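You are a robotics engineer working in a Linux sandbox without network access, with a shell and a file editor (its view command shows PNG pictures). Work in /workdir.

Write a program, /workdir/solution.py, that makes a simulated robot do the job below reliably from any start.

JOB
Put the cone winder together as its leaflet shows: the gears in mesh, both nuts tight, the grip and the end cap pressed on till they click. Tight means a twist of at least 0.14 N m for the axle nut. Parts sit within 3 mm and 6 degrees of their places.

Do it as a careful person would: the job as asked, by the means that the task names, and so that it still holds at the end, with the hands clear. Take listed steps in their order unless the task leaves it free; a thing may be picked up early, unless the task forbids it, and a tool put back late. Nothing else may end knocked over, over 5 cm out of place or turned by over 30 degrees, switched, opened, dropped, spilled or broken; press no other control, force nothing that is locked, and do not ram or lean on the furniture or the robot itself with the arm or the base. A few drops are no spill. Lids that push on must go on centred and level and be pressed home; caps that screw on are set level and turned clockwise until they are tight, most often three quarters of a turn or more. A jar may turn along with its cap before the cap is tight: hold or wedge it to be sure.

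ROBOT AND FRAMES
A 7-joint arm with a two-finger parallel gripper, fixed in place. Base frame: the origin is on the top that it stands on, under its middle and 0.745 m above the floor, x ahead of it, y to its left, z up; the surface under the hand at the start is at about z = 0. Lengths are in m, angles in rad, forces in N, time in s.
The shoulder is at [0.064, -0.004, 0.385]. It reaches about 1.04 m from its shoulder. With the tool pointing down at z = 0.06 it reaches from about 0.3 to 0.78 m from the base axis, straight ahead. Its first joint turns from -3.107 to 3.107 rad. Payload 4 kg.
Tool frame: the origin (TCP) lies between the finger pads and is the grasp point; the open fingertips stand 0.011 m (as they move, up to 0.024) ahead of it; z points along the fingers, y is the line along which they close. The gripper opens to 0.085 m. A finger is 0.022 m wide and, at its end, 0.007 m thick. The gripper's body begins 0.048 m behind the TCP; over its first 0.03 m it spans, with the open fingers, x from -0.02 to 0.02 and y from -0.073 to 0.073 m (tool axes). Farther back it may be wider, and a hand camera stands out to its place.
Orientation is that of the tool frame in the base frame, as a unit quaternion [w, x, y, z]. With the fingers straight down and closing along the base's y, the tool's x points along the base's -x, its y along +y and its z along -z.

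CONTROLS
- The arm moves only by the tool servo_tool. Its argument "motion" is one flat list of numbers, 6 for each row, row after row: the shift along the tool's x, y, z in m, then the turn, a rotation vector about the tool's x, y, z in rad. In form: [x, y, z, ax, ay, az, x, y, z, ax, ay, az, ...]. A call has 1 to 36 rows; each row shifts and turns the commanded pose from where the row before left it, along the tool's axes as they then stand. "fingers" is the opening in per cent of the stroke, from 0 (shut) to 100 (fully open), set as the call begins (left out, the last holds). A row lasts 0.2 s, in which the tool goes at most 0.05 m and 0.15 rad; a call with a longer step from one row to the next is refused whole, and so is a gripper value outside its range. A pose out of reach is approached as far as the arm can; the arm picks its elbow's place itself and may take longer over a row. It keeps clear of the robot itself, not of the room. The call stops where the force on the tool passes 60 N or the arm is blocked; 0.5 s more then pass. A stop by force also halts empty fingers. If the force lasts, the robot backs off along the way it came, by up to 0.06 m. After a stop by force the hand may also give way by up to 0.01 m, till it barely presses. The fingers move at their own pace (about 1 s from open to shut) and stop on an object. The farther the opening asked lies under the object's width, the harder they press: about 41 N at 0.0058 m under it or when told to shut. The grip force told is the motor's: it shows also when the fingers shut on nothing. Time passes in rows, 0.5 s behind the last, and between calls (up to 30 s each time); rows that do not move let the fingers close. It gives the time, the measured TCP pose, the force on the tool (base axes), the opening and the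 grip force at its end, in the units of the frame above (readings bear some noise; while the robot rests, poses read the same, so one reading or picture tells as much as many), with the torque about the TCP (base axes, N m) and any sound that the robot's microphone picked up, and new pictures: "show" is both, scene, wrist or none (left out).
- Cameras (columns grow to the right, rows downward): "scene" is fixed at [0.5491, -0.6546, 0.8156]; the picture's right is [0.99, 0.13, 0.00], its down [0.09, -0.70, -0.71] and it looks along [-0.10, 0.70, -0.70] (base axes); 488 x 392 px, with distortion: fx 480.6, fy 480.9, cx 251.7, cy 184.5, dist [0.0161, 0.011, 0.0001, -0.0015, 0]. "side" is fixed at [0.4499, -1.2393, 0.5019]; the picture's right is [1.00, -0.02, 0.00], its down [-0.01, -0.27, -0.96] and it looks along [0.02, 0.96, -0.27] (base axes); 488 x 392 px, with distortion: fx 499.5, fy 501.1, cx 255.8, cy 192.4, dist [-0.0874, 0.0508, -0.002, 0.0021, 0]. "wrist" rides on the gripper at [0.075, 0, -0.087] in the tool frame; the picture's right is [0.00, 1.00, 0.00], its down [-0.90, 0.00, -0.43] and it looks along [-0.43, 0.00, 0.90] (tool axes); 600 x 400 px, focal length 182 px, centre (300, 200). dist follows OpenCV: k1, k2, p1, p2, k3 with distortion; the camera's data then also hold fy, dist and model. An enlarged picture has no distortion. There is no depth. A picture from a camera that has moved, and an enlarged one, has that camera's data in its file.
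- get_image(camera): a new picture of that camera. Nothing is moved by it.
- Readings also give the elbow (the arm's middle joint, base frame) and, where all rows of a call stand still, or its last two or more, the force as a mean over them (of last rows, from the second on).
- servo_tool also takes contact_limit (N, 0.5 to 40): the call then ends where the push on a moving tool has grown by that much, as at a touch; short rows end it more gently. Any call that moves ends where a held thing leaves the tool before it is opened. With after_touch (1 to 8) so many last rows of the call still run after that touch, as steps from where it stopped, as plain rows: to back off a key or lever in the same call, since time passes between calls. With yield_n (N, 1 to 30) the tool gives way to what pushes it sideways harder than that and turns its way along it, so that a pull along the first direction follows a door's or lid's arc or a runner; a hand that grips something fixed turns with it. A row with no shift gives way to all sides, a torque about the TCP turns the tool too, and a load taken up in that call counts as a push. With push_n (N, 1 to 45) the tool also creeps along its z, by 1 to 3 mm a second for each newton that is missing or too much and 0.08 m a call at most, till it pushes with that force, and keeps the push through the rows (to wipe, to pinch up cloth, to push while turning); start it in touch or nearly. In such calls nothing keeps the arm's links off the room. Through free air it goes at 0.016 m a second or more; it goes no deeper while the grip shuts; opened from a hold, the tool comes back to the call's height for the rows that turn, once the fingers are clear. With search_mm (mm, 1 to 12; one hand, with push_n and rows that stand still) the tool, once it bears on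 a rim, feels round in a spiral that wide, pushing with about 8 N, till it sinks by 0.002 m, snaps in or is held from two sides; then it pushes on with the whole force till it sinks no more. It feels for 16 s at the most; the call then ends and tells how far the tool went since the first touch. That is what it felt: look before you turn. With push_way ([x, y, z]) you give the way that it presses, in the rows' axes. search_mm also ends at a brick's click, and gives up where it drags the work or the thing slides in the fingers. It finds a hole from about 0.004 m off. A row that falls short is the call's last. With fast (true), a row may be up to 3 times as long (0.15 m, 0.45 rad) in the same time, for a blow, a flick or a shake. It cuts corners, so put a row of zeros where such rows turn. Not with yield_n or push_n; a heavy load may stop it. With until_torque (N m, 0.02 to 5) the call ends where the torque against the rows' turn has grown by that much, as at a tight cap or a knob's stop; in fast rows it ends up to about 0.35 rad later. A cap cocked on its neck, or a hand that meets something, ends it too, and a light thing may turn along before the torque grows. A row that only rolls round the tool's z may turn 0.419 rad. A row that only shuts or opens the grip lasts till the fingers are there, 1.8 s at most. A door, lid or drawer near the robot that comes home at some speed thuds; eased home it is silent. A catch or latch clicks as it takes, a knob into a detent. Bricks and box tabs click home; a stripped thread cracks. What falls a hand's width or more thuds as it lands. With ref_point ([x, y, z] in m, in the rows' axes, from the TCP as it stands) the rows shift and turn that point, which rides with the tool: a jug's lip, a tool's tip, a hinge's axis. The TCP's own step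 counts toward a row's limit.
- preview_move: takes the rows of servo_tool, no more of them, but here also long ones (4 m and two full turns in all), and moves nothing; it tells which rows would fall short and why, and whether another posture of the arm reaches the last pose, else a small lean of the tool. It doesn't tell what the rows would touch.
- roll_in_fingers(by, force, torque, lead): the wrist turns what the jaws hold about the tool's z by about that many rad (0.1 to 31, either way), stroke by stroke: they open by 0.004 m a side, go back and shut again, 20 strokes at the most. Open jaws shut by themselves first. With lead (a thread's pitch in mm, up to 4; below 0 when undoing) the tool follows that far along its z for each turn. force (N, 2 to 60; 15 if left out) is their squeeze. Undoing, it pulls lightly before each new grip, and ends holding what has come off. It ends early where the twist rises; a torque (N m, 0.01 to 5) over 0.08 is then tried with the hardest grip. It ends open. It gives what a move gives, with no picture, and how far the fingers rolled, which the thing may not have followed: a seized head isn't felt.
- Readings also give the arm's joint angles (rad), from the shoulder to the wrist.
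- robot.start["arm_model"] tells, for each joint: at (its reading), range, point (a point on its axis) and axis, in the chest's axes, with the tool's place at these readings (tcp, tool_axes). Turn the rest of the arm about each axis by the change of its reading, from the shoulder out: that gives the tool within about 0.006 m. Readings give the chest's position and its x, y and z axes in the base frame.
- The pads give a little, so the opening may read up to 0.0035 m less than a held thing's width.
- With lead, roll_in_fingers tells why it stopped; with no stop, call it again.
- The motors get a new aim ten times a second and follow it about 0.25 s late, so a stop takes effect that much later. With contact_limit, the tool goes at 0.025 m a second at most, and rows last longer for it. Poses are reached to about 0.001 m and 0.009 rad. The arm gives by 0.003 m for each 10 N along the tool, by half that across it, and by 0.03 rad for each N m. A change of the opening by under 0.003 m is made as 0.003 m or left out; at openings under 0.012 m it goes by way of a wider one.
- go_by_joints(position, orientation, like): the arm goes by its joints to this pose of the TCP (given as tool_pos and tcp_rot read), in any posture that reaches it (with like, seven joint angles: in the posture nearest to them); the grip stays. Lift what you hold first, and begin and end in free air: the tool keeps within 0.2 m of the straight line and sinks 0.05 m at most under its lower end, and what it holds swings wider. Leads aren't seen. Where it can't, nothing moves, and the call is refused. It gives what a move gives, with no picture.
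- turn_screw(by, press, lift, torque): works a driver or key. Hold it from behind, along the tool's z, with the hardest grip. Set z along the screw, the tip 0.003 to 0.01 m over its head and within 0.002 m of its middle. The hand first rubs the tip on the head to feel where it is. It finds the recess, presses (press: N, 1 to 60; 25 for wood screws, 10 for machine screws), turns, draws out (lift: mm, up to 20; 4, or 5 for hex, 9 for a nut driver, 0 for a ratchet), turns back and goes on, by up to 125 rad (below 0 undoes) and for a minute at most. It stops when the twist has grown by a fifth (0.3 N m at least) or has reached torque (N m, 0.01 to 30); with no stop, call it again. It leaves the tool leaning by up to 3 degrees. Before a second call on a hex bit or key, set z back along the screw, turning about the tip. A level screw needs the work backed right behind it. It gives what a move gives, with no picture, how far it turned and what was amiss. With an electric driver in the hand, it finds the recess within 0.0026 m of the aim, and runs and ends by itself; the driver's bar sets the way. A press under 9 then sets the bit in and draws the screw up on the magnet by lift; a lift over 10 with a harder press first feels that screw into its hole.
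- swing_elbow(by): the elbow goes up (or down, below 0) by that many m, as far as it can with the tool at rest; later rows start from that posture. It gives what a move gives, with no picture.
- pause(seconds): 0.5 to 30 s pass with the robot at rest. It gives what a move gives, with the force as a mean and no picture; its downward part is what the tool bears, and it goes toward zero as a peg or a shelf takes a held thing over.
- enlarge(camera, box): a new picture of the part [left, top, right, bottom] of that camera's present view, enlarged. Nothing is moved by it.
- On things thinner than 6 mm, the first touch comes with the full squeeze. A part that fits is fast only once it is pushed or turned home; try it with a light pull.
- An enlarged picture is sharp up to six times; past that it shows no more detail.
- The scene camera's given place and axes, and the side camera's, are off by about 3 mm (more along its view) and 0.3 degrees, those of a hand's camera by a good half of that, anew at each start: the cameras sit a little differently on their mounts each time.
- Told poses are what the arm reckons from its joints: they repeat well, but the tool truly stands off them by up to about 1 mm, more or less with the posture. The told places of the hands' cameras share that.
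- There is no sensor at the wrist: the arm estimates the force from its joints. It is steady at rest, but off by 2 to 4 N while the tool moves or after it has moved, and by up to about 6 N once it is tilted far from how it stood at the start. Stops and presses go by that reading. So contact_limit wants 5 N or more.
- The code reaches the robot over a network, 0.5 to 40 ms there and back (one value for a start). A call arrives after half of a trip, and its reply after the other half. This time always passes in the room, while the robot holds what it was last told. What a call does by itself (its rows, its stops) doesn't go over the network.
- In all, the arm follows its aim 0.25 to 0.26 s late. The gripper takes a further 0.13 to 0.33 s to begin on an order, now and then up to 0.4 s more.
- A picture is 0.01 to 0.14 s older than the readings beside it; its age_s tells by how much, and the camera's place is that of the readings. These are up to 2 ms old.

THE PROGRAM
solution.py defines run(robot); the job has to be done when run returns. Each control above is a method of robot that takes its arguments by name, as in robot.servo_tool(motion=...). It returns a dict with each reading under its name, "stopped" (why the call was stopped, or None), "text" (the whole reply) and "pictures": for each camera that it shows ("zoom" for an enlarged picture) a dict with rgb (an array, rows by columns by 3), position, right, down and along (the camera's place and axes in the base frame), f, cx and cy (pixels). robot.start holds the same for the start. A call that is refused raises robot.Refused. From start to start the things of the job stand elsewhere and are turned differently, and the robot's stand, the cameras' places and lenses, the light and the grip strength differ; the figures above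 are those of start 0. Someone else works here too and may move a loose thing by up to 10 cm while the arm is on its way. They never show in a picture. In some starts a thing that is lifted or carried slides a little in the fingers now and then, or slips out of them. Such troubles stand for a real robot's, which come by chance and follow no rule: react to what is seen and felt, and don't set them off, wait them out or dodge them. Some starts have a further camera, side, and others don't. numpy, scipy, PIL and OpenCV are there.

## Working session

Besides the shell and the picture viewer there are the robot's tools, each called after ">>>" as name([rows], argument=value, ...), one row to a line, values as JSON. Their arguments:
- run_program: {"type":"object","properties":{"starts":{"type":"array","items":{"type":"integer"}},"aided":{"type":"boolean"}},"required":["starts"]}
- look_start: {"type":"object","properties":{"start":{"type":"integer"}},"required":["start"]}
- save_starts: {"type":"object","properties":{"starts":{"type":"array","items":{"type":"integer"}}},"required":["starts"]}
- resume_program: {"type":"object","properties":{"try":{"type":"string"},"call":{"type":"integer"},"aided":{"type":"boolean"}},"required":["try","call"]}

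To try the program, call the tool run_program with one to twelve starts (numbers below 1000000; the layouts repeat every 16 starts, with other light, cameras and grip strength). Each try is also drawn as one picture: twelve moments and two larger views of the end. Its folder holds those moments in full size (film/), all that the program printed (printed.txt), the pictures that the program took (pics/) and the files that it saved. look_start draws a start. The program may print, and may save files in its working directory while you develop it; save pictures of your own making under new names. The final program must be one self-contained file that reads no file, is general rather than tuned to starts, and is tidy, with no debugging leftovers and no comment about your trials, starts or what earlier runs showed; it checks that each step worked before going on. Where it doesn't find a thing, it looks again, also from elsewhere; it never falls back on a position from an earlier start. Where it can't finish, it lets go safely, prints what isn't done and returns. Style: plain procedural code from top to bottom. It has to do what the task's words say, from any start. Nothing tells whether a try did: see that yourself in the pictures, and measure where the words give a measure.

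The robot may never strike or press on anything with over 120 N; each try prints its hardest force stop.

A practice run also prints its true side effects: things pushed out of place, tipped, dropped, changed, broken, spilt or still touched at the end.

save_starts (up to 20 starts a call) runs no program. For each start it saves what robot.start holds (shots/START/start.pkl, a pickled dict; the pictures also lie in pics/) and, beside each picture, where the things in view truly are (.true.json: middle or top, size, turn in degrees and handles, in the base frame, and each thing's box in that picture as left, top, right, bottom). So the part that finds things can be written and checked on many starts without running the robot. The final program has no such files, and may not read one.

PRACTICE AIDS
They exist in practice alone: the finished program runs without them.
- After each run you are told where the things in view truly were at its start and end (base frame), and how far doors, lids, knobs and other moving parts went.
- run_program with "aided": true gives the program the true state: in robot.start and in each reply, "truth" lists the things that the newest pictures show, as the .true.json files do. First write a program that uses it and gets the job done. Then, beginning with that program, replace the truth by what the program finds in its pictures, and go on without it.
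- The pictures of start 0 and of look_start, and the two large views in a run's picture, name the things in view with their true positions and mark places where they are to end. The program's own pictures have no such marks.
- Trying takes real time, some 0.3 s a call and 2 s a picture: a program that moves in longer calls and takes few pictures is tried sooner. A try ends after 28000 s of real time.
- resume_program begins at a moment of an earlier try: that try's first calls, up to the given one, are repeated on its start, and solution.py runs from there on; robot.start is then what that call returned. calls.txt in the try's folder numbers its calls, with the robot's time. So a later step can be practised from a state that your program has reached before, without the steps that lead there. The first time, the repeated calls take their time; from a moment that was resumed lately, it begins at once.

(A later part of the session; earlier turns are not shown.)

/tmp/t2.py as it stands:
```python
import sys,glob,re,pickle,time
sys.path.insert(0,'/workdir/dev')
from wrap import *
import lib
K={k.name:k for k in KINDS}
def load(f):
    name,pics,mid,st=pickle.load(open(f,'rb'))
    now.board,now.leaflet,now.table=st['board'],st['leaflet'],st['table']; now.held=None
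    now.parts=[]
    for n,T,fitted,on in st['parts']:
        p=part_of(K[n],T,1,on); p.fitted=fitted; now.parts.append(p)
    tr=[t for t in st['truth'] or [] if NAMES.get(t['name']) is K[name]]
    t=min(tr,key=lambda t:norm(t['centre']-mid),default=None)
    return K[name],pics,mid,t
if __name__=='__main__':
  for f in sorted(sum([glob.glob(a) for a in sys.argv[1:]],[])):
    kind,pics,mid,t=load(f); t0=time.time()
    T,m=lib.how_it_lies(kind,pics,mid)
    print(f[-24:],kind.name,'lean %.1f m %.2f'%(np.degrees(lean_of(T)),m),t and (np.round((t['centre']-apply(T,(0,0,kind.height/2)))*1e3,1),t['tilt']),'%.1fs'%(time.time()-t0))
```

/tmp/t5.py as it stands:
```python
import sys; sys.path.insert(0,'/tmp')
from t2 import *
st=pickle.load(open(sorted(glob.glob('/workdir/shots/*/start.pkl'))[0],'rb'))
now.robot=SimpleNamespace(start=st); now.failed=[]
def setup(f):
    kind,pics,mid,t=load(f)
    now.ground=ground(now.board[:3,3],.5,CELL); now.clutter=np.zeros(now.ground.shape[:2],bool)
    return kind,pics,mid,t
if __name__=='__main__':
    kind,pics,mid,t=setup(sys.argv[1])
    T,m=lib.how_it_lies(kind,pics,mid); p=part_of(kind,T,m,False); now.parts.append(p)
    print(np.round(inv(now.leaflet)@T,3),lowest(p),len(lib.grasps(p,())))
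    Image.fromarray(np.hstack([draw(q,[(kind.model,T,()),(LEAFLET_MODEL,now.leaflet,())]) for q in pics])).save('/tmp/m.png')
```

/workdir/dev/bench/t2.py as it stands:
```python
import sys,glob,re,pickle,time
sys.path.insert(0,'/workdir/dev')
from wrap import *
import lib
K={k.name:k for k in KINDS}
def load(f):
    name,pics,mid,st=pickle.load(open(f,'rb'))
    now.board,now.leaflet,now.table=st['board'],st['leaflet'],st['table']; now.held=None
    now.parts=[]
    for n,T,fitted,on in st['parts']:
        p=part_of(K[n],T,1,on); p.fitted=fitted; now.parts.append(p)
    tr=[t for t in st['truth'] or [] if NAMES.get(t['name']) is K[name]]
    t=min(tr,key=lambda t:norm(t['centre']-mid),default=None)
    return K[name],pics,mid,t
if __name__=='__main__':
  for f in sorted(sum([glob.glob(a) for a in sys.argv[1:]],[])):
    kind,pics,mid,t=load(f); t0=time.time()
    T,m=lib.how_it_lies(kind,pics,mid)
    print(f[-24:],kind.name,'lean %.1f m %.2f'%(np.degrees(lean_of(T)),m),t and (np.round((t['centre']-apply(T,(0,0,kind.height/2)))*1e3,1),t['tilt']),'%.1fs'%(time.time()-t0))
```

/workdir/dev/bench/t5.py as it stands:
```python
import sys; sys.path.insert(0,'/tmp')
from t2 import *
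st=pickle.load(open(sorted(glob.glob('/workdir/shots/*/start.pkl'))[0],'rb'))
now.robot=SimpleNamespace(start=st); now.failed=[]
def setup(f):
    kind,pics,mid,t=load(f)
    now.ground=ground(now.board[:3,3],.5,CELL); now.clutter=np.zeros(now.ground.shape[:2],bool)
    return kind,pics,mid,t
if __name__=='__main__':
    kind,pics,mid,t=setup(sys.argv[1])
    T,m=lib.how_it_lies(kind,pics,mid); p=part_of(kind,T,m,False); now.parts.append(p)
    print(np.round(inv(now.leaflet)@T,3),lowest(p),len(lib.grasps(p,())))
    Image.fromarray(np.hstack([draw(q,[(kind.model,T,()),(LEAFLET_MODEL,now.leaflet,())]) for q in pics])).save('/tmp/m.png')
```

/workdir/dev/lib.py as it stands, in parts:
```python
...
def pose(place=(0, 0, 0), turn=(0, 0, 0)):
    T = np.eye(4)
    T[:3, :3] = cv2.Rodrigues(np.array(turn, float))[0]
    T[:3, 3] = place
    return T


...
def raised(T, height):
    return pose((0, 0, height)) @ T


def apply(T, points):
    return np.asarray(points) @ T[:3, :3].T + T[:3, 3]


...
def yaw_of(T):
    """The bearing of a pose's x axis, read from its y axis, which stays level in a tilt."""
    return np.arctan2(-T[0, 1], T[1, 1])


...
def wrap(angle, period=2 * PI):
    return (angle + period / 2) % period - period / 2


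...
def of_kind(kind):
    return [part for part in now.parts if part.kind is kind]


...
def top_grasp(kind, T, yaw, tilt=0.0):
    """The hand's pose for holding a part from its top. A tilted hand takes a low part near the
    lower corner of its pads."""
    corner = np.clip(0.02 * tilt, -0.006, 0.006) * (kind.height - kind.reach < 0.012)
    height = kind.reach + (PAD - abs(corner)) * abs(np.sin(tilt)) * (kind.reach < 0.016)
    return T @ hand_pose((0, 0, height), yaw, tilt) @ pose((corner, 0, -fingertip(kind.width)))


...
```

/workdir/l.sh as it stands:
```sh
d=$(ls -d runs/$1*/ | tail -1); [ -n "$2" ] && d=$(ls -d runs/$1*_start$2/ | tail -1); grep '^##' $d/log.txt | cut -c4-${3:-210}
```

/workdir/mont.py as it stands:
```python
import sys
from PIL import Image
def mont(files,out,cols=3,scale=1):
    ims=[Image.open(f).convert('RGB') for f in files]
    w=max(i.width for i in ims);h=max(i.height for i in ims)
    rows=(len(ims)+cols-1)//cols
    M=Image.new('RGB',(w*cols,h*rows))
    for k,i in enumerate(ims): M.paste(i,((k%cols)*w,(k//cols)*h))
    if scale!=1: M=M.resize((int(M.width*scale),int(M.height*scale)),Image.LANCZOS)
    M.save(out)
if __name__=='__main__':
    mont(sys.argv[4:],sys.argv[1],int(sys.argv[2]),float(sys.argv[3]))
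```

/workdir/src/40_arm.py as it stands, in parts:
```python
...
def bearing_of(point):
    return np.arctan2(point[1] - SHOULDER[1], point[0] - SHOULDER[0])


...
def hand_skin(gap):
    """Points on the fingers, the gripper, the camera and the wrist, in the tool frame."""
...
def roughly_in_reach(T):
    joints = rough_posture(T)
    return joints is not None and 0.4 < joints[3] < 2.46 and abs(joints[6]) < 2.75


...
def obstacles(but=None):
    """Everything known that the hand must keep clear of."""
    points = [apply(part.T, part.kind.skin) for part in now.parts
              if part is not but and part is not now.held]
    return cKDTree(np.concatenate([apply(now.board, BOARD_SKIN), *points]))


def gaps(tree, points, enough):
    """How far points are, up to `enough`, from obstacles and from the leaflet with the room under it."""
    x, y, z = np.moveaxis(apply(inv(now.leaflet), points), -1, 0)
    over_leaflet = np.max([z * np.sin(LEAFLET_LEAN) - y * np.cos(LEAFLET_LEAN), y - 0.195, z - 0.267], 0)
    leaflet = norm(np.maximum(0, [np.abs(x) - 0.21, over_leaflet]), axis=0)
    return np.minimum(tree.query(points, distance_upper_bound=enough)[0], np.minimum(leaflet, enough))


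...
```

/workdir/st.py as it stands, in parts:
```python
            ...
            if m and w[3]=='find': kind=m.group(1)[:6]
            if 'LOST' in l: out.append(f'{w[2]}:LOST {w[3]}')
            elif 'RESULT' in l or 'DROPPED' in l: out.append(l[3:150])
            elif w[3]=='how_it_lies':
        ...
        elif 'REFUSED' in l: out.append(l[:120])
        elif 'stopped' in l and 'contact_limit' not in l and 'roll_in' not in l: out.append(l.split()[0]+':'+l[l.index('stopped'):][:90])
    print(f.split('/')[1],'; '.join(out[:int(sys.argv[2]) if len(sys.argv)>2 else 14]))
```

```bash
cd /workdir && sed -i "s/elif 'RESULT' in l or 'DROPPED' in l: out.append(l\[3:150\])/elif 'RESULT' in l or 'DROPPED' in l: out.append('\\\\n  '+l[3:150].replace('.0',''))\n            elif 'STEP' in l: pass/; s/if 'LOST' in l: out.append(f'{w\[2\]}:LOST {w\[3\]}')/if 'LOST' in l: out.append(f'{w[2]}:LOST')/" st.py && sed -i "s/elif 'stopped' in l and 'contact_limit' not in l and 'roll_in' not in l/elif 'stopped' in l and 'contact_limit' not in l and 'roll_in' not in l and 'held thing left' not in l/; s/l\[l.index('stopped'):\]\[:90\]/l[l.index('stopped'):][:45]/" st.py; python3 st.py 031_start148 45; python3 st.py 031_start157 40
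```

```text
031_start148 59:LOST; 
  DROPPED collar [-143, 110, 134] to ([-169, 143, 11], 55); 76:lies(collar) lean 94.7 m 0.49 [21.0, 97.1, -27.5] tilt 55 #3; 76:inspect(collar)=no; 87:stopped: the force on the tool passed its lim; 91:stopped: the force on the tool passed its lim; 92:stopped: the arm was blocked (hand on somethi; 96:stopped: the force on the tool passed its lim; 98:stopped: the force on the tool passed its lim; 102:stopped: the force on the tool passed its lim; 102:inspect(collar)=no; 107:stopped: the arm was blocked (hand on somethi; 111:stopped: the force on the tool passed its lim; 112:stopped: the arm was blocked (hand on somethi; 117:stopped in row 2: the arm was blocked (hand o; 120:stopped in row 2: the force on the tool passe; 125:stopped in row 2: the arm was blocked (hand o; 125:inspect(collar)=no; 126:stopped: the force on the tool passed its lim; 134:stopped: the force on the tool passed its lim; 138:stopped: the force on the tool passed its lim; 140:stopped: the arm was blocked; the commanded p; 144:stopped: the force on the tool passed its lim; 146:stopped: the force on the tool passed its lim; 151:stopped in row 2: the arm was blocked (hand o; 151:inspect(collar)=no; 162:stopped: the force on the tool passed its lim; 166:stopped: the force on the tool passed its lim; 167:stopped: the arm was blocked (hand on somethi; 171:stopped: the force on the tool passed its lim; 174:stopped in row 2: the arm was blocked (hand o; 179:stopped in row 2: the arm was blocked (hand o; 179:inspect(collar)=no; 180:stopped: the arm was blocked (hand on somethi; 186:stopped: the force on the tool passed its lim; 190:stopped: the force on the tool passed its lim; 191:stopped: the arm was blocked (hand on somethi; 195:stopped: the force on the tool passed its lim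; 197:stopped: the force on the tool passed its lim; 201:stopped: the arm was blocked (hand on somethi; 201:inspect(collar)=no; 202:stopped: the force on the tool passed its lim; 208:stopped: the force on the tool passed its lim; 212:stopped: the force on the tool passed its lim; 213:stopped: the arm was blocked (hand on somethi
031_start157 87:LOST; 
  DROPPED collar [-49, 12, 133] to ([-49, 13, 23], 0); REFUSED go_by_joints {} it found no way there; nothing moved; REFUSED go_by_joints {} it found no way there; nothing moved; REFUSED go_by_joints {} it found no way there; nothing moved; 104:lies(collar) lean 99.9 m 0.62 [274.8, -62.2, 1.4] tilt 0 #7; 104:inspect(collar)=no; 120:inspect(collar)=no; 132:inspect(collar)=no; 143:lies(collar) lean 93.3 m 0.65 [-202.4, -32.7, 11.7] tilt 0 #8; 143:inspect(collar)=no; 160:lies(collar) lean 101.2 m 0.85 [-257.1, -144.9, 15.1] tilt 0 #9; 160:inspect(collar)=no; 177:inspect(collar)=no; REFUSED go_by_joints {} it found no way there; nothing moved; REFUSED go_by_joints {} it found no way there; nothing moved; 188:lies(collar) lean 93.3 m 0.62 [308.2, -63.2, -32.4] tilt 0 #10; 188:inspect(collar)=no; 196:lies(collar) lean 95.2 m 0.59 [199.0, 101.3, -24.3] tilt 0 #11; 196:inspect(collar)=no; 204:lies(collar) lean 93.0 m 0.55 [190.4, 99.3, -38.3] tilt 0 #12; 204:inspect(collar)=no; 220:inspect(collar)=no; REFUSED go_by_joints {} it found no way there; nothing moved; REFUSED go_by_joints {} it found no way there; nothing moved; REFUSED go_by_joints {} it found no way there; nothing moved; REFUSED go_by_joints {} it found no way there; nothing moved; 263:inspect(collar)=no; REFUSED go_by_joints {} it found no way there; nothing moved; REFUSED go_by_joints {} it found no way there; nothing moved; REFUSED go_by_joints {} it found no way there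; nothing moved; 275:lies(collar) lean 92.2 m 0.56 [299.9, -62.3, 0.7] tilt 0 #17; 275:inspect(collar)=no; REFUSED go_by_joints {} it found no way there; nothing moved; REFUSED go_by_joints {} it found no way there; nothing moved; REFUSED go_by_joints {} it found no way there; nothing moved; 286:lies(collar) lean 97.8 m 0.67 [300.4, -61.8, 2.5] tilt 0 #18; 286:inspect(collar)=no; 301:lies(collar) lean 94.7 m 0.68 [-160.2, -45.7, 12.2] tilt 0 #19; 301:inspect(collar)=no
```

```bash
cd /workdir && sed -n '/^76 /,/^93 /p' runs/031_start148/log.txt | cut -c1-330; echo; sed -n '/^87 /,/^100 /p' runs/031_start157/log.txt | cut -c1-260; grep -n "stopped: the force\|blocked" runs/031_start157/log.txt | head -3 | cut -c1-400; ls runs/031_start157/pics | sed -n '20,50p' | tr '\n' ' '
```

```text
76 enlarge {'camera': 'wrist'} 
## 76 136 how_it_lies collar [2] [470.5, 50.5, 18.8] -> ('T[498.6, 45.4, 38.9] yaw -135.8 lean 94.7', 0.4946) low 28.3 TRUE-d [21.0, 97.1, -27.5] yaw 128.0 tilt 55 dbg 3
## 76 136 inspect collar [468.5, 48.8, 10.0] -> None no
77 go_by_joints {} t: 143.3 | p: [0.6012, 0.0915, 0.3204] | F: [-1.3, 2.0, -2.0] | gap: 0.0311 | grip: 0.0 | q: [0.169, 0.634, 0.009, 1.239, -0.005, 1.269, 0.005]
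78 servo_tool {'motion': 2} t: 144.2 | p: [0.601, 0.0913, 0.3201] | F: [-1.6, 1.8, -2.0] | gap: 0.0311 | grip: 0.0 | q: [0.169, 0.634, 0.009, 1.243, -0.005, 1.267, 0.005]
79 enlarge {'camera': 'wrist'} 
80 go_by_joints {} t: 148.8 | p: [0.6348, 0.2223, 0.3179] | F: [-29.9, -26.0, -4.3] | gap: 0.0295 | grip: 0.0 | q: [0.408, 0.764, 0.056, 1.004, -0.005, 1.321, -1.285]
81 servo_tool {'motion': 2} t: 149.8 | p: [0.6348, 0.2223, 0.3179] | F: [-29.6, -25.8, -4.1] | gap: 0.0295 | grip: 0.0 | q: [0.408, 0.764, 0.056, 1.004, -0.005, 1.321, -1.286]
82 go_by_joints {} t: 154.4 | p: [0.5342, -0.0815, 0.28] | F: [-0.3, -0.3, -1.7] | gap: 0.0311 | grip: 0.1 | q: [-0.18, 0.522, -0.01, 1.583, 0.005, 1.033, -0.002]
83 servo_tool {'motion': 2} t: 155.3 | p: [0.5339, -0.0816, 0.2497] | F: [-0.9, 1.2, 1.0] | gap: 0.0311 | grip: 0.1 | q: [-0.18, 0.562, -0.009, 1.625, 0.005, 0.955, -0.002]
84 servo_tool {'motion': 4} t: 156.8 | p: [0.5345, -0.0815, 0.3207] | F: [-1.9, 1.4, -2.2] | gap: 0.0311 | grip: 0.1 | q: [-0.178, 0.478, -0.007, 1.513, 0.003, 1.147, -0.002]
85 go_by_joints {} t: 161.3 | p: [0.6416, 0.2164, 0.3173] | F: [-21.4, -33.8, -3.1] | gap: 0.0301 | grip: 0.1 | q: [0.38, 0.775, 0.037, 0.986, -0.005, 1.326, -1.309]
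86 servo_tool {'motion': 2} t: 162.2 | p: [0.6417, 0.2165, 0.3172] | F: [-20.9, -33.6, -3.5] | gap: 0.0301 | grip: 0.0 | q: [0.38, 0.773, 0.037, 0.988, -0.005, 1.323, -1.309]
87 go_by_joints {} t: 166.0 | p: [0.6332, 0.2471, 0.3374] | F: [2.5, 13.4, -2.3] | gap: 0.0311 | grip: 0.1 | q: [0.304, 0.702, -0.054, 1.084, -0.127, 1.213, -0.464] | stops so far: 1, the hardest at 64 N | stopped: the force on the tool passed its limit at 64 N (the readings are from after the stop); the commanded pose is now th
88 go_by_joints {} t: 168.2 | p: [0.5343, -0.0821, 0.2502] | F: [0.4, 1.4, -1.4] | gap: 0.0311 | grip: 0.0 | q: [-0.159, 0.56, 0.026, 1.625, -0.019, 0.955, 0.024] | stops so far: 1, the hardest at 64 N
89 servo_tool {'motion': 2} t: 169.2 | p: [0.5342, -0.0815, 0.2499] | F: [-0.8, 1.4, -2.4] | gap: 0.0311 | grip: 0.1 | q: [-0.155, 0.562, 0.026, 1.625, -0.017, 0.955, 0.023] | stops so far: 1, the hardest at 64 N
90 servo_tool {'motion': 4} t: 170.6 | p: [0.5341, -0.0814, 0.3201] | F: [0.5, 1.0, -2.6] | gap: 0.0311 | grip: 0.0 | q: [-0.154, 0.478, 0.03, 1.515, -0.016, 1.147, 0.019] | stops so far: 1, the hardest at 64 N
91 go_by_joints {} t: 174.4 | p: [0.6133, 0.2511, 0.3282] | F: [-0.4, 1.4, 0.1] | gap: 0.0311 | grip: 0.1 | q: [0.302, 0.705, -0.091, 1.103, -0.098, 1.241, 1.272] | stops so far: 2, the hardest at 64 N | stopped: the force on the tool passed its limit at 60 N (the readings are from after the stop); the commanded pose is now the 
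92 go_by_joints {} t: 177.1 | p: [0.5755, 0.2588, 0.3275] | F: [-0.5, 1.2, -0.5] | gap: 0.0311 | grip: 0.1 | q: [0.398, 0.585, -0.065, 1.323, -0.017, 1.079, 0.686] | stops so far: 3, the hardest at 64 N | stopped: the arm was blocked (hand on something outside); the commanded pose is now the measured one
93 go_by_joints {} t: 179.8 | p: [0.5347, -0.0819, 0.2497] | F: [-1.1, 0.9, -0.2] | gap: 0.0311 | grip: 0.0 | q: [-0.171, 0.564, 0.007, 1.62, -0.009, 0.958, 0.009] | stops so far: 3, the hardest at 64 N

87 servo_tool {'motion': 3, 'fingers': 37.64705882352941} t: 140.0 | p: [0.3356, 0.332, 0.1598] | F: [-2.1, 1.1, -0.2] | gap: 0.032 | grip: 0.1 | q: [0.887, 0.627, 0.014, 1.897, -0.009, 0.611, -0.607] | heard: thud
## 87 140 mislay collar -> None
## LOST 87 collar T[335.6, 332.0, 159.8] yaw -164.9 lean 179.5 board [-49.1, 11.6, 159.8]
88 get_image {'camera': 'scene'} 
## DROPPED collar [-49.0, 12.0, 133.0] to ([-49.0, 13.0, 23.0], 0)
89 servo_tool {'motion': 2} t: 141.0 | p: [0.3354, 0.3315, 0.1899] | F: [-0.8, -0.3, -1.1] | gap: 0.032 | grip: 0.0 | q: [0.887, 0.567, 0.014, 1.874, -0.007, 0.693, -0.607]
90 servo_tool {'motion': 6} t: 142.8 | p: [0.3355, 0.331, 0.3203] | F: [-0.2, 0.6, -0.4] | gap: 0.032 | grip: 0.0 | q: [0.883, 0.365, 0.01, 1.695, 0.0, 1.073, -0.611]
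91 go_by_joints {} t: 145.2 | p: [0.3105, 0.3013, 0.3205] | F: [0.1, 0.8, 1.0] | gap: 0.032 | grip: 0.1 | q: [0.852, 0.29, -0.03, 1.808, 0.012, 1.042, -0.014]
92 servo_tool {'motion': 2} t: 146.1 | p: [0.3104, 0.3013, 0.3204] | F: [0.0, 0.7, 1.0] | gap: 0.032 | grip: 0.1 | q: [0.852, 0.29, -0.03, 1.808, 0.012, 1.042, -0.014]
93 enlarge {'camera': 'wrist'} 
REFUSED go_by_joints {} it found no way there; nothing moved
94 servo_tool {'motion': 10} t: 148.8 | p: [0.0671, 0.4119, 0.32] | F: [0.2, -1.1, 0.5] | gap: 0.032 | grip: 0.1 | q: [1.367, 0.349, -0.25, 1.738, 0.099, 1.07, -1.4]
95 servo_tool {'motion': 2} t: 149.7 | p: [0.0675, 0.4117, 0.3203] | F: [0.2, -1.2, 0.5] | gap: 0.032 | grip: 0.1 | q: [1.365, 0.347, -0.25, 1.738, 0.099, 1.068, -1.396]
96 enlarge {'camera': 'wrist'} 
97 enlarge {'camera': 'wrist'} 
REFUSED go_by_joints {} it found no way there; nothing moved
98 servo_tool {'motion': 25} t: 155.4 | p: [-0.0447, 0.3984, 0.3198] | F: [1.3, -0.3, 0.2] | gap: 0.032 | grip: 0.0 | q: [1.175, 0.506, -0.963, 1.726, 0.456, 1.15, 0.855]
99 servo_tool {'motion': 2} t: 156.3 | p: [-0.0444, 0.3985, 0.3197] | F: [1.3, -0.3, 0.3] | gap: 0.032 | grip: 0.0 | q: [1.175, 0.506, -0.963, 1.726, 0.456, 1.148, 0.855]
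100 enlarge {'camera': 'wrist'} 
625:522 go_by_joints {} t: 1107.8 | p: [0.1896, 0.6081, 0.3323] | F: [-2.2, -0.5, 0.8] | gap: 0.0316 | grip: 0.2 | q: [1.299, 0.717, -0.035, 1.058, -0.066, 1.248, -0.602] | stops so far: 1, the hardest at 60 N | stopped: the force on the tool passed its limit at 60 N (the readings are from after the stop); the commanded pose is now the measured one
629:526 go_by_joints {} t: 1116.6 | p: [0.1598, 0.6039, 0.3236] | F: [-3.4, 0.2, 0.8] | gap: 0.0316 | grip: 0.1 | q: [1.339, 0.759, -0.065, 1.002, -0.026, 1.335, 1.155] | stops so far: 2, the hardest at 60 N | stopped: the force on the tool passed its limit at 60 N (the readings are from after the stop); the commanded pose is now the measured one
630:527 go_by_joints {} t: 1119.5 | p: [0.1319, 0.5929, 0.3207] | F: [-1.9, -1.1, 1.6] | gap: 0.0316 | grip: 0.1 | q: [1.436, 0.616, -0.047, 1.292, 0.063, 1.047, 0.447] | stops so far: 3, the hardest at 60 N | stopped: the arm was blocked; the commanded pose is now the measured one
017_zoom.png 018_zoom.json 018_zoom.png 023_wrist.json 023_wrist.png 024_zoom.json 024_zoom.png 025_zoom.json 025_zoom.png 029_wrist.json 029_wrist.png 030_zoom.json 030_zoom.png 031_zoom.json 031_zoom.png 036_zoom.json 036_zoom.png 039_zoom.json 039_zoom.png 043_zoom.json 043_zoom.png 046_zoom.json 046_zoom.png 050_zoom.json 050_zoom.png 053_zoom.json 053_zoom.png 058_zoom.json 058_zoom.png 059_zoom.json 059_zoom.png 
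```

```bash
cd /workdir && ls runs/031_start148/film | head -20 | tr '\n' ' '; python3 mont.py /tmp/m.png 3 1.0 runs/031_start148/pics/000_scene.png runs/031_start148/pics/079_zoom.png runs/031_start157/pics/000_scene.png runs/031_start157/pics/093_zoom.png start0/pics/000_side.png runs/031_start148/pics/063_zoom.png 2>&1 | tail -1; ls runs/031_start148/pics | sed -n '50,80p' | grep png | tr '\n' ' '
```

```text
00_0s.png 01_65s.png 02_129s.png 03_206s.png 04_330s.png 05_507s.png 06_791s.png 07_1019s.png 08_1261s.png 09_1475s.png 10_1820s.png 11_2198s.png FileNotFoundError: [Errno 2] No such file or directory: 'runs/031_start148/pics/079_zoom.png'
059_zoom.png 067_zoom.png 072_scene.png 078_zoom.png 082_zoom.png 083_zoom.png 087_zoom.png 090_zoom.png 091_zoom.png 095_zoom.png 1008_zoom.png 1012_zoom.png 1013_zoom.png 1016_zoom.png 1017_zoom.png 1021_zoom.png 
```

View /tmp/m.png

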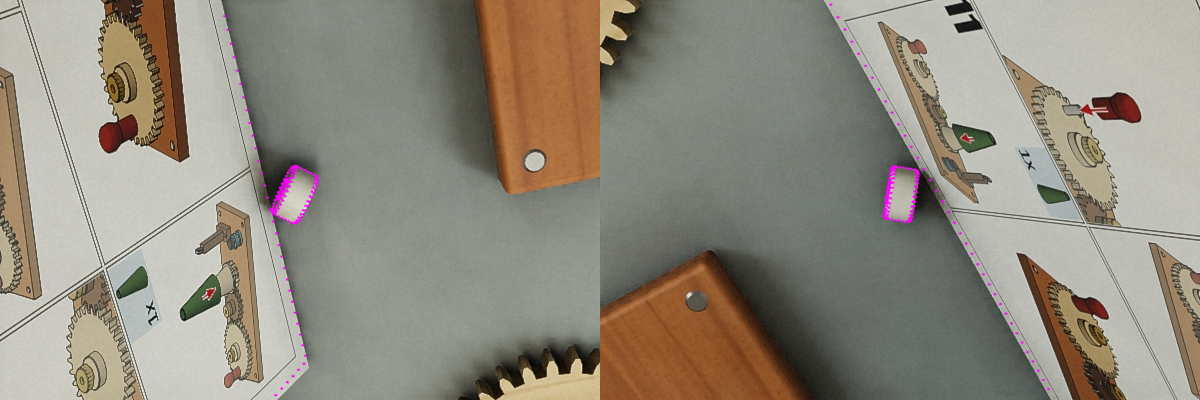

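```bash
cd /workdir && python3 mont.py /tmp/m.png 3 1.0 runs/031_start148/pics/000_scene.png runs/031_start157/pics/000_scene.png start0/pics/000_side.png runs/031_start148/pics/078_zoom.png runs/031_start148/pics/090_zoom.png runs/031_start148/film/04_330s.png
```

```text
(no output)
```

View /tmp/m.png

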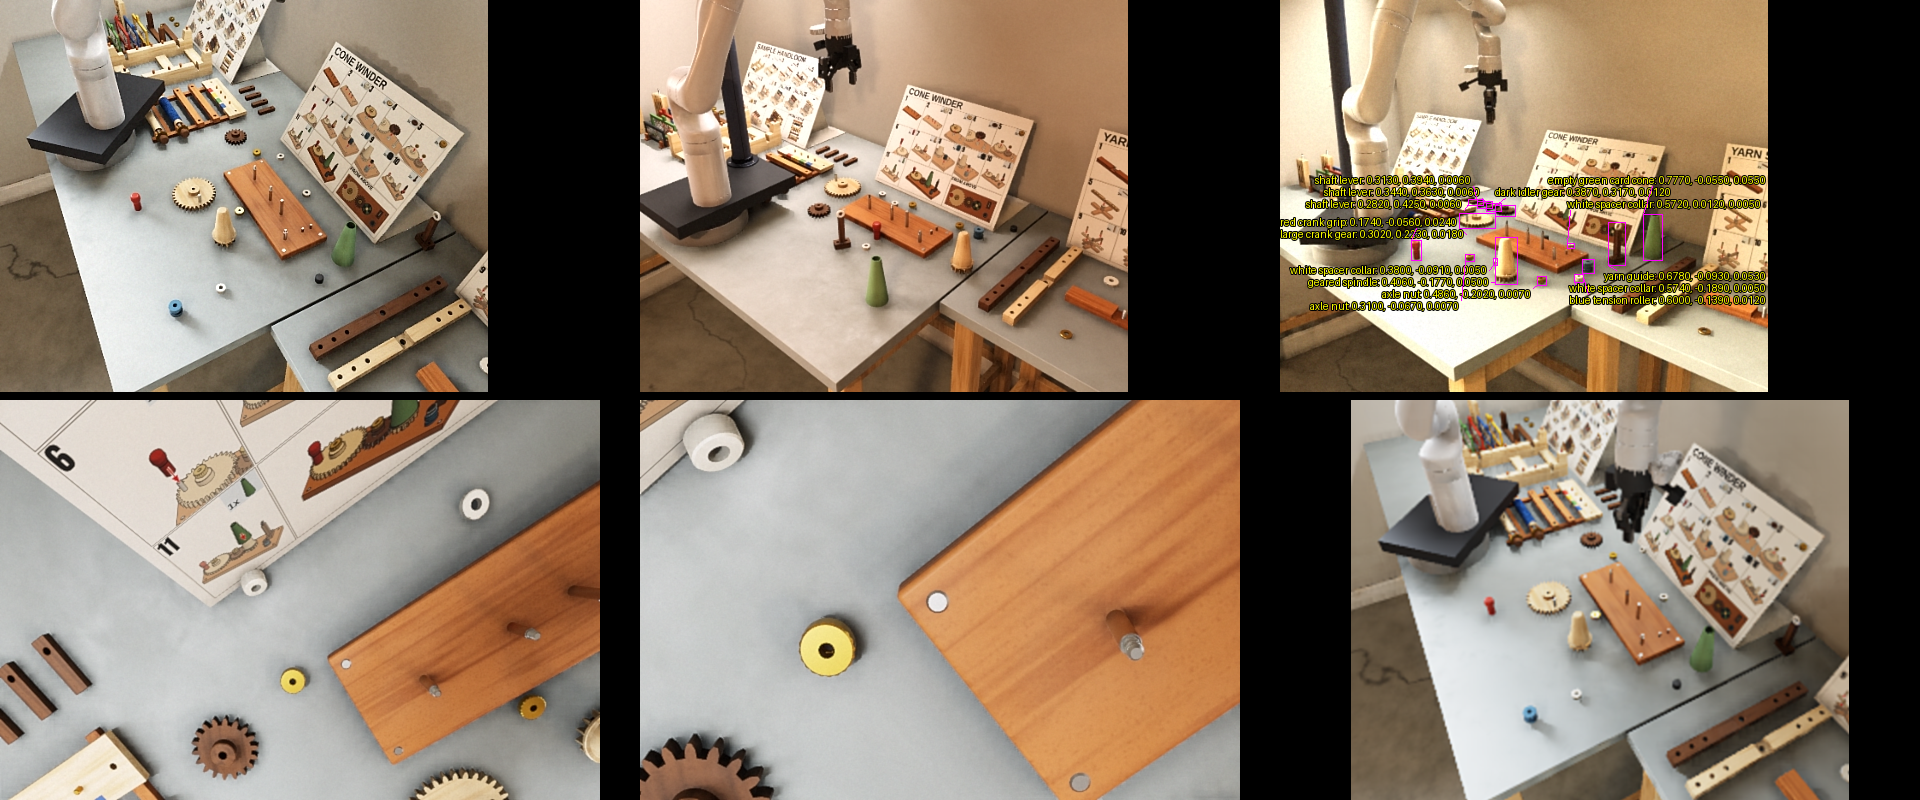

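```bash
cd /workdir && ./l.sh 031 152 170 | awk '/find end cap/{p=1} p' | grep -v "measure_held\|mislay" | head -24; echo; ./l.sh 031 149 200 | awk '/find end cap/{p=1} p' | head -24 | tail -18
```

```text
1164 2274 find end cap -> end cap T[478.8, -663.7, 0.0] yaw -0.0 lean 0.0
1170 2280 measure_loose end cap -> True T[479.7, -665.0, 0.0] yaw -0.0 lean 0.0 TRUE-d [-0.7, 0.0, 0.7] yaw -5.0 tilt 0 dbg 144
1170 2280 go_over [0] end cap -> None
1170 2280 pick_up end cap [60] -> False
1170 2280 find end cap -> end cap T[479.7, -665.0, 0.0] yaw -0.0 lean 0.0
1175 2286 measure_loose end cap -> True T[479.7, -664.9, 0.0] yaw -0.0 lean 0.0 TRUE-d [-0.7, -0.1, 0.7] yaw -5.0 tilt 0 dbg 145
1175 2286 go_over [0] end cap -> None
1175 2286 pick_up end cap [60] -> False
1175 2286 find end cap -> end cap T[479.7, -664.9, 0.0] yaw -0.0 lean 0.0
1180 2293 measure_loose end cap -> True T[479.8, -664.9, 0.0] yaw -0.0 lean 0.0 TRUE-d [-0.8, -0.1, 0.7] yaw -5.0 tilt 0 dbg 146
1180 2293 go_over [0] end cap -> None
1180 2293 pick_up end cap [60] -> False
1185 2301 measure_loose yarn guide -> True T[416.8, -652.7, 0.0] yaw 72.1 lean 0.0 TRUE-d [-0.8, -0.3, -0.4] yaw -108.0 tilt 0 dbg 147
1188 2307 go_over [16] yarn guide -> T[411.0, -650.8, 68.8] yaw 162.1 lean 165.7
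1193 2316 pick_up yarn guide -> True
1199 2324 go_over [346] yarn guide -> T[158.8, -473.0, 68.0] yaw 96.0 lean 165.1
1206 2332 set_down -> None
1206 2332 make_room end cap -> None
1218 2352 how_it_lies yarn guide [2] [317.1, -520.1, 50.4] -> ('T[295.4, -485.5, 54.0] yaw 39.9 lean 98.9', 0.5551) low 28.7 TRUE-d [-126.9, -46.4, 7.3] yaw -174.0 til
1218 2352 inspect yarn guide [327.0, -518.9, 20.0] -> None no
1226 2380 how_it_lies yarn guide [2] [158.5, -478.4, 18.9] -> ('T[158.9, -480.4, 0.3] yaw 5.4 lean 0.0', 1.3421) low 0.3 TRUE-d [0.1, 0.4, -0.7] yaw -174.0 tilt 0 dbg 
1226 2380 inspect yarn guide [160.0, -491.7, 20.0] -> None added
1226 2380 find end cap -> end cap T[479.5, -664.4, 0.0] yaw -0.0 lean 0.0
1232 2401 measure_loose end cap -> True T[479.8, -664.8, 0.0] yaw -0.0 lean 0.0 TRUE-d [-0.8, -0.2, 0.7] yaw -5.0 tilt 0 dbg 153

LOST 771 end cap T[155.5, -702.9, 159.7] yaw 102.0 lean 179.9 board [168.6, -163.9, 159.7]
DROPPED end cap [174.0, -162.0, 134.0] to ([175.0, -158.0, 7.0], 0)
787 1484 how_it_lies end cap [2] [161.6, -709.9, 6.6] -> ('T[160.9, -709.0, 0.5] yaw -0.0 lean 0.0', 1.4552) low 0.5 TRUE-d [0.1, -0.0, 0.3] yaw 115.0 tilt 0 dbg 100
787 1484 inspect end cap [161.7, -710.2, 9.0] -> None added
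787 1484 find end cap -> end cap T[160.9, -709.0, 0.0] yaw -0.0 lean 0.0
792 1496 measure_loose end cap -> True T[161.8, -708.8, -0.0] yaw -0.0 lean 0.0 TRUE-d [-0.8, -0.2, 0.8] yaw 115.0 tilt 0 dbg 101
796 1501 go_over [227] end cap -> T[161.7, -707.6, 28.9] yaw 96.0 lean 165.7
800 1506 measure_held -> True score 0.48 grasp [-6.7, -0.2, 28.0] d [-0.3, -0.2, 0.0] [-0.0, 0.6, 0.0] TRUE-d [-0.8, -0.5, 0.8] yaw 115.0 tilt 0 dbg 102
801 1508 pick_up end cap [60] -> True
802 1508 measure_held -> True score 0.67 grasp [-6.6, -0.1, 27.8] d [0.0, 0.1, -0.2] [0.0, -0.1, 0.0] TRUE-d [0.1, -1.0, -0.0] yaw 115.0 tilt 0 dbg 103
807 1514 go_over [358] end cap -> T[129.9, -484.7, 28.6] yaw 96.0 lean 166.1
809 1514 measure_held -> True score 0.68 grasp [-6.5, 0.2, 28.2] d [0.1, 0.3, 0.4] [0.0, 0.9, -0.0] TRUE-d [0.2, -0.4, 0.9] yaw 115.0 tilt 1 dbg 104
814 1522 mislay end cap -> None
814 1522 set_down -> None
826 1541 how_it_lies end cap [2] [130.6, -486.1, 6.1] -> ('T[130.0, -485.0, 0.1] yaw -0.0 lean 0.0', 1.4652) low 0.1 TRUE-d [0.0, -0.0, 0.6] yaw 115.0 tilt 0 dbg 105
826 1541 inspect end cap [129.9, -486.6, 9.0] -> None added
826 1541 find end cap -> end cap T[130.0, -485.0, 0.0] yaw -0.0 lean 0.0
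831 1552 measure_loose end cap -> True T[130.2, -484.6, -0.0] yaw -0.0 lean 0.0 TRUE-d [-0.2, -0.4, 0.8] yaw 115.0 tilt 0 dbg 106
```

```bash
cd /workdir && ./l.sh 031 149 200 | awk '/^831 /{p=1} p' | head -18 ; sed -n '/^85[0-9] /,/^870 /p' runs/031_start149/log.txt | grep -v "^##" | cut -c1-150 | head -24; ./l.sh 031 152 150 | tail -5; python3 - <<'E'
import sys; sys.path.insert(0,'/tmp')
from t5 import *
kind,pics,mid,t=setup('/workdir/runs/031_start152/lie_152.pkl')
cap=of_kind(CAP)[0]; print(np.round((inv(now.leaflet)@cap.T)[:3,3],3),np.round(inv(now.board)@now.leaflet,3), norm((cap.T[:3,3]-SHOULDER)[:2]))
E
```

```text
831 1552 measure_loose end cap -> True T[130.2, -484.6, -0.0] yaw -0.0 lean 0.0 TRUE-d [-0.2, -0.4, 0.8] yaw 115.0 tilt 0 dbg 106
834 1555 go_over [652] end cap -> T[130.2, -484.6, 27.0] yaw 96.0 lean 180.0
838 1560 measure_held -> True score 0.59 grasp [-0.2, 0.1, 26.8] d [-0.0, 0.1, -0.0] [-0.0, 0.9, -0.0] TRUE-d [-0.0, -0.5, 0.8] yaw 115.0 tilt 0 dbg 107
839 1562 pick_up end cap [60] -> True
845 1568 pin_shift end cap [289.6, -646.8, 51.7] -> T[0.6, 0.1, -0.1] yaw -0.0 lean 0.0
846 1568 measure_held -> True score 0.77 grasp [0.4, -0.2, 26.6] d [0.6, -0.3, -0.2] [-0.0, 6.6, -0.0] TRUE-d [0.1, -1.0, -0.3] yaw 132.0 tilt 1 dbg 108
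849 1573 lower_on end cap -> True left 1.3
852 1575 measure_on_pin end cap T[289.6, -646.8, 45.2] yaw -90.2 lean 0.0 -> True score 0.73 [0.4, 0.3, -0.2] 108.0 TRUE-d [0.0, -0.5, -0.3] yaw 134.0 tilt 0 dbg 109
852 1575 find end cap -> end cap T[290.0, -646.5, 45.0] yaw 17.8 lean 0.0
853 1576 go_over [53] end cap -> None
854 1580 press_till_click end cap T[289.6, -646.8, 43.7] yaw -90.2 lean 0.0 -> False
855 1580 measure_on_pin end cap T[289.6, -646.8, 43.7] yaw -90.2 lean 0.0 -> True score 0.73 [0.2, 0.3, 1.1] 108.0 TRUE-d [0.2, -0.5, -0.1] yaw 134.0 tilt 0 dbg 110
855 1580 find end cap -> end cap T[289.8, -646.5, 44.8] yaw 17.8 lean 0.0
856 1581 go_over [53] end cap -> None
857 1584 press_till_click end cap T[289.6, -646.8, 43.7] yaw -90.2 lean 0.0 -> False
858 1584 measure_on_pin end cap T[289.6, -646.8, 43.7] yaw -90.2 lean 0.0 -> True score 0.73 [0.3, 0.3, 1.2] 108.0 TRUE-d [0.1, -0.5, -0.2] yaw 134.0 tilt 0 dbg 111
858 1584 find end cap -> end cap T[289.9, -646.5, 44.9] yaw 17.8 lean 0.0
859 1586 go_over [53] end cap -> None
850 servo_tool {'motion': 1, 'fingers': 35.29411764705882} t: 1573.7 | p: [0.291, -0.6494, 0.0701] | F: [0.7, -1.3, 0.5] | gap: 0.03 | grip: 0.2 | q: 
851 servo_tool {'motion': 4} t: 1575.0 | p: [0.2909, -0.6495, 0.1498] | F: [-1.0, -0.9, -0.8] | gap: 0.03 | grip: 0.1 | q: [-1.227, 1.405, 0.021, 0.15
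852 enlarge {'camera': 'wrist'} 
853 servo_tool {'motion': 1, 'fingers': 0.0} t: 1576.4 | p: [0.291, -0.6495, 0.1499] | F: [-1.1, -0.9, -1.0] | gap: 0.0 | grip: 24.2 | q: [-1.227, 1.4
854 servo_tool {'motion': 1, 'fingers': 37.64705882352941} t: 1579.7 | p: [0.2909, -0.6495, 0.1499] | F: [-1.0, -1.0, -1.0] | gap: 0.0318 | grip: 0.1 
855 enlarge {'camera': 'wrist'} 
856 servo_tool {'motion': 1, 'fingers': 0.0} t: 1581.1 | p: [0.2909, -0.6495, 0.1499] | F: [-1.1, -1.0, -1.1] | gap: 0.0 | grip: 24.0 | q: [-1.227, 1.
857 servo_tool {'motion': 1, 'fingers': 37.64705882352941} t: 1584.4 | p: [0.2909, -0.6495, 0.1498] | F: [-1.1, -1.0, -0.9] | gap: 0.0318 | grip: 0.0 
858 enlarge {'camera': 'wrist'} 
859 servo_tool {'motion': 1, 'fingers': 0.0} t: 1586.0 | p: [0.2909, -0.6495, 0.1498] | F: [-1.0, -0.9, -1.0] | gap: 0.0 | grip: 24.0 | q: [-1.227, 1.
860 servo_tool {'motion': 1, 'fingers': 37.64705882352941} t: 1589.3 | p: [0.2909, -0.6495, 0.1498] | F: [-1.0, -1.0, -1.0] | gap: 0.0318 | grip: 0.1 
861 enlarge {'camera': 'wrist'} 
862 servo_tool {'motion': 1, 'fingers': 0.0} t: 1590.7 | p: [0.2909, -0.6495, 0.1498] | F: [-1.0, -1.0, -1.0] | gap: 0.0 | grip: 24.3 | q: [-1.227, 1.
863 servo_tool {'motion': 1, 'fingers': 37.64705882352941} t: 1594.0 | p: [0.2909, -0.6495, 0.1497] | F: [-1.1, -1.1, -1.0] | gap: 0.0318 | grip: 0.0 
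864 enlarge {'camera': 'wrist'} 
865 servo_tool {'motion': 1, 'fingers': 0.0} t: 1595.4 | p: [0.2909, -0.6495, 0.1497] | F: [-1.0, -1.0, -1.0] | gap: 0.0 | grip: 24.3 | q: [-1.227, 1.
866 servo_tool {'motion': 1, 'fingers': 37.64705882352941} t: 1598.2 | p: [0.2909, -0.6495, 0.1497] | F: [-1.0, -1.0, -1.0] | gap: 0.0318 | grip: 0.0 
867 enlarge {'camera': 'wrist'} 
868 servo_tool {'motion': 1, 'fingers': 0.0} t: 1599.6 | p: [0.2908, -0.6495, 0.1497] | F: [-1.0, -1.0, -1.0] | gap: 0.0 | grip: 24.2 | q: [-1.227, 1.
869 servo_tool {'motion': 1, 'fingers': 37.64705882352941} t: 1602.6 | p: [0.2909, -0.6495, 0.1497] | F: [-1.0, -1.0, -0.9] | gap: 0.0318 | grip: 0.1 
870 enlarge {'camera': 'wrist'} 
1332 2521 measure_loose end cap -> True T[479.8, -664.8, 0.0] yaw -0.0 lean 0.0 TRUE-d [-0.8, -0.2, 0.7] yaw -5.0 tilt 0 dbg 173
1332 2521 go_over [0] end cap -> None
1332 2521 pick_up end cap [60] -> False
1332 2521 make_room end cap -> None
STEP 0 done end cap True 168
[0.231 0.004 0.   ] [[ 1.    -0.009  0.    -0.001]
 [ 0.009  1.     0.     0.152]
 [ 0.     0.     1.     0.   ]
 [ 0.     0.     0.     1.   ]] 0.7857626747840063
```

```bash
cd /workdir && cat > /tmp/t6.py <<'E'
import sys; sys.path.insert(0,'/tmp')
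from t5 import *
kind,pics,mid,t=setup('/workdir/runs/031_start152/lie_152.pkl')
cap=of_kind(CAP)[0]; tree=obstacles(but=cap); body=hand_skin(cap.width+OPEN_BY)
for roll in (0,-.15,.15):
  for tilt in TILTS:
    res=[]
    for yaw in ALL_ROUND:
        G=top_grasp(CAP,cap.T,yaw,tilt); G=pose(cap.T[:3,3]+(0,0,.006+abs(roll)*.02))@pose(turn=G[:3,0]*roll)@pose(-cap.T[:3,3]-(0,0,.006))@G
        if roughly_in_reach(G):
            P=apply(G,body); g=gaps(tree,P,.02); res.append((round(g.min()*1e3,1),int((g<.002).sum()),round(np.degrees(wrap(yaw+yaw_of(cap.T)-bearing_of(cap.T[:3,3])))),roughly_in_reach(raised(G,max(0,.19-G[2,3]))),np.round(body[np.argmin(g)]*1e3).tolist(),round(P[:,2].min()*1e3,1)))
    res.sort(key=lambda r:(-r[0],r[1]))
    if res: print(roll,tilt,len(res),res[:2])
E
python3 /tmp/t6.py; ./l.sh 028 120 200 | grep -i -A8 "find end cap" | head -12
```

```text
0 -0.25 3 [(np.float64(0.0), 54, 154, np.False_, [0.0, 65.0, -61.0], np.float64(3.4)), (np.float64(0.0), 61, -152, np.False_, [-14.0, 34.0, -15.0], np.float64(3.4))]
0 0.25 10 [(np.float64(0.0), 54, -26, np.False_, [-14.0, -34.0, -15.0], np.float64(3.4)), (np.float64(0.0), 61, 28, np.False_, [-11.0, -23.0, 24.0], np.float64(3.4))]
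0 -0.4 12 [(np.float64(0.0), 29, -128, np.False_, [-11.0, 26.0, 20.0], np.float64(3.4)), (np.float64(0.0), 34, -134, np.True_, [-11.0, 26.0, 20.0], np.float64(3.4))]
0 0.4 18 [(np.float64(0.0), 25, -50, np.True_, [-19.0, -65.0, -61.0], np.float64(3.4)), (np.float64(0.0), 29, 52, np.False_, [-11.0, -23.0, 24.0], np.float64(3.4))]
0 -0.55 14 [(np.float64(0.0), 21, -122, np.True_, [-11.0, 23.0, 24.0], np.float64(3.3)), (np.float64(0.0), 24, -128, np.True_, [-11.0, 26.0, 20.0], np.float64(3.3))]
0 0.55 20 [(np.float64(0.0), 21, 58, np.True_, [-6.0, -23.0, 24.0], np.float64(3.3)), (np.float64(0.0), 24, 52, np.True_, [-11.0, -23.0, 24.0], np.float64(3.3))]
0 -0.7 14 [(np.float64(0.0), 19, -122, np.True_, [-11.0, 23.0, 24.0], np.float64(3.2)), (np.float64(0.0), 22, -128, np.True_, [-11.0, 26.0, 20.0], np.float64(3.2))]
0 0.7 20 [(np.float64(0.0), 19, 58, np.True_, [-6.0, -23.0, 24.0], np.float64(3.2)), (np.float64(0.0), 22, 52, np.True_, [-11.0, -23.0, 24.0], np.float64(3.2))]
0 0.85 20 [(np.float64(0.0), 15, 58, np.True_, [-6.0, -23.0, 24.0], np.float64(3.1)), (np.float64(0.0), 19, 52, np.True_, [-11.0, -23.0, 24.0], np.float64(3.1))]
0 1.0 20 [(np.float64(0.0), 13, 58, np.True_, [0.0, -23.0, 24.0], np.float64(3.0)), (np.float64(0.0), 16, 52, np.True_, [-11.0, -23.0, 24.0], np.float64(3.0))]
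-0.15 -0.25 8 [(np.float64(0.0), 7, 124, np.True_, [89.0, 15.0, -80.0], np.float64(3.1)), (np.float64(0.0), 7, 130, np.True_, [20.0, 68.0, -74.0], np.float64(3.1))]
-0.15 0.25 13 [(np.float64(0.0), 27, 70, np.False_, [0.0, -23.0, 24.0], np.float64(3.1)), (np.float64(0.0), 33, 64, np.True_, [0.0, -23.0, 24.0], np.float64(3.1))]
-0.15 -0.4 12 [(np.float64(0.0), 19, -158, np.True_, [0.0, 29.0, 17.0], np.float64(3.2)), (np.float64(0.0), 22, -164, np.True_, [0.0, 29.0, 4.0], np.float64(3.2))]
-0.15 0.4 19 [(np.float64(0.0), 14, 76, np.True_, [6.0, -20.0, 24.0], np.float64(3.2)), (np.float64(0.0), 19, 70, np.True_, [0.0, -23.0, 24.0], np.float64(3.2))]
-0.15 -0.55 14 [(np.float64(0.0), 20, -164, np.True_, [0.0, 29.0, 12.0], np.float64(3.4)), (np.float64(0.0), 20, -140, np.True_, [-11.0, 29.0, 17.0], np.float64(3.4))]
-0.15 0.55 20 [(np.float64(0.0), 12, 76, np.True_, [6.0, -20.0, 24.0], np.float64(3.4)), (np.float64(0.0), 15, 70, np.True_, [0.0, -23.0, 24.0], np.float64(3.4))]
-0.15 -0.7 16 [(np.float64(0.0), 17, -134, np.True_, [-11.0, 26.0, 20.0], np.float64(3.6)), (np.float64(0.0), 20, -170, np.True_, [-6.0, 29.0, 4.0], np.float64(3.6))]
-0.15 0.7 20 [(np.float64(0.0), 13, 70, np.True_, [0.0, -23.0, 24.0], np.float64(3.6)), (np.float64(0.0), 21, 58, np.True_, [-11.0, -23.0, 24.0], np.float64(3.6))]
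-0.15 0.85 21 [(np.float64(0.0), 10, 70, np.True_, [6.0, -23.0, 24.0], np.float64(3.8)), (np.float64(0.0), 17, 64, np.True_, [-6.0, -23.0, 24.0], np.float64(3.8))]
-0.15 1.0 21 [(np.float64(0.8), 8, 70, np.True_, [11.0, -20.0, 24.0], np.float64(4.1)), (np.float64(0.0), 15, 64, np.True_, [0.0, -23.0, 24.0], np.float64(4.1))]
0.15 -0.25 8 [(np.float64(0.0), 18, -110, np.False_, [-11.0, 20.0, 24.0], np.float64(3.1)), (np.float64(0.0), 25, -116, np.True_, [-11.0, 23.0, 24.0], np.float64(3.1))]
0.15 0.25 13 [(np.float64(3.0), 0, -62, np.True_, [-20.0, -30.0, -48.0], np.float64(3.1)), (np.float64(0.7), 1, -56, np.True_, [-20.0, -65.0, -90.0], np.float64(3.1))]
0.15 -0.4 13 [(np.float64(0.0), 14, -104, np.True_, [-11.0, 20.0, 24.0], np.float64(3.2)), (np.float64(0.0), 19, -110, np.True_, [-11.0, 20.0, 24.0], np.float64(3.2))]
0.15 0.4 18 [(np.float64(0.0), 13, -68, np.True_, [-55.0, -20.0, -80.0], np.float64(3.2)), (np.float64(0.0), 13, -62, np.True_, [-20.0, -67.0, -78.0], np.float64(3.2))]
0.15 -0.55 14 [(np.float64(0.0), 12, -104, np.True_, [-11.0, 20.0, 24.0], np.float64(3.4)), (np.float64(0.0), 15, -110, np.True_, [-11.0, 20.0, 24.0], np.float64(3.4))]
0.15 0.55 20 [(np.float64(0.0), 19, 10, np.True_, [-11.0, -26.0, 20.0], np.float64(3.4)), (np.float64(0.0), 20, 16, np.True_, [-11.0, -26.0, 20.0], np.float64(3.4))]
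0.15 -0.7 14 [(np.float64(0.0), 13, -110, np.True_, [-11.0, 20.0, 24.0], np.float64(3.6)), (np.float64(0.0), 21, -122, np.True_, [-11.0, 23.0, 24.0], np.float64(3.6))]
0.15 0.7 21 [(np.float64(0.0), 17, 46, np.True_, [-6.0, -23.0, 24.0], np.float64(3.6)), (np.float64(0.0), 18, 4, np.True_, [-11.0, -26.0, 20.0], np.float64(3.6))]
0.15 0.85 20 [(np.float64(0.0), 12, 46, np.True_, [0.0, -23.0, 24.0], np.float64(3.8)), (np.float64(0.0), 17, 40, np.True_, [-11.0, -23.0, 24.0], np.float64(3.8))]
0.15 1.0 20 [(np.float64(0.0), 11, 46, np.True_, [6.0, -23.0, 24.0], np.float64(4.1)), (np.float64(0.0), 16, 40, np.True_, [-11.0, -23.0, 24.0], np.float64(4.1))]
331 802 find end cap [320.3, -434.7, 0.0] -> end cap
337 808 measure_part end cap -> True T[479.7, -664.7, -0.0] yaw -0.0 lean 0.0 TRUE-d [0.3, -0.3, 0.8] yaw -5.0 tilt 0 dbg 43
337 808 go_over [0] end cap -> None
337 808 pick_up end cap [60] -> False
337 808 find end cap [469.9, -659.4, 0.0] -> end cap
343 819 measure_part end cap -> True T[480.3, -664.8, -0.0] yaw -0.0 lean 0.0 TRUE-d [-0.3, -0.2, 0.8] yaw -5.0 tilt 0 dbg 44
346 828 go_over [2] end cap -> T[470.7, -659.2, 28.3] yaw 150.0 lean 139.9
350 834 pick_up end cap [60] -> False
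350 834 find end cap [472.1, -657.2, 0.0] -> end cap
356 838 measure_part end cap -> True T[479.8, -664.6, -0.0] yaw -0.0 lean 0.0 TRUE-d [0.2, -0.4, 0.8] yaw -5.0 tilt 0 dbg 45
360 854 go_over [1] end cap -> T[472.2, -664.6, 29.1] yaw -0.0 lean 148.5
365 860 measure_held 0 -> True score 0.6 grasp [9.5, 0.5, 31.9] d [-0.9, 0.5, 0.0] [-0.0, -0.0, -0.0] TRUE-d [-0.6, -0.6, 0.3] yaw -5.0 tilt 0 dbg 46
```

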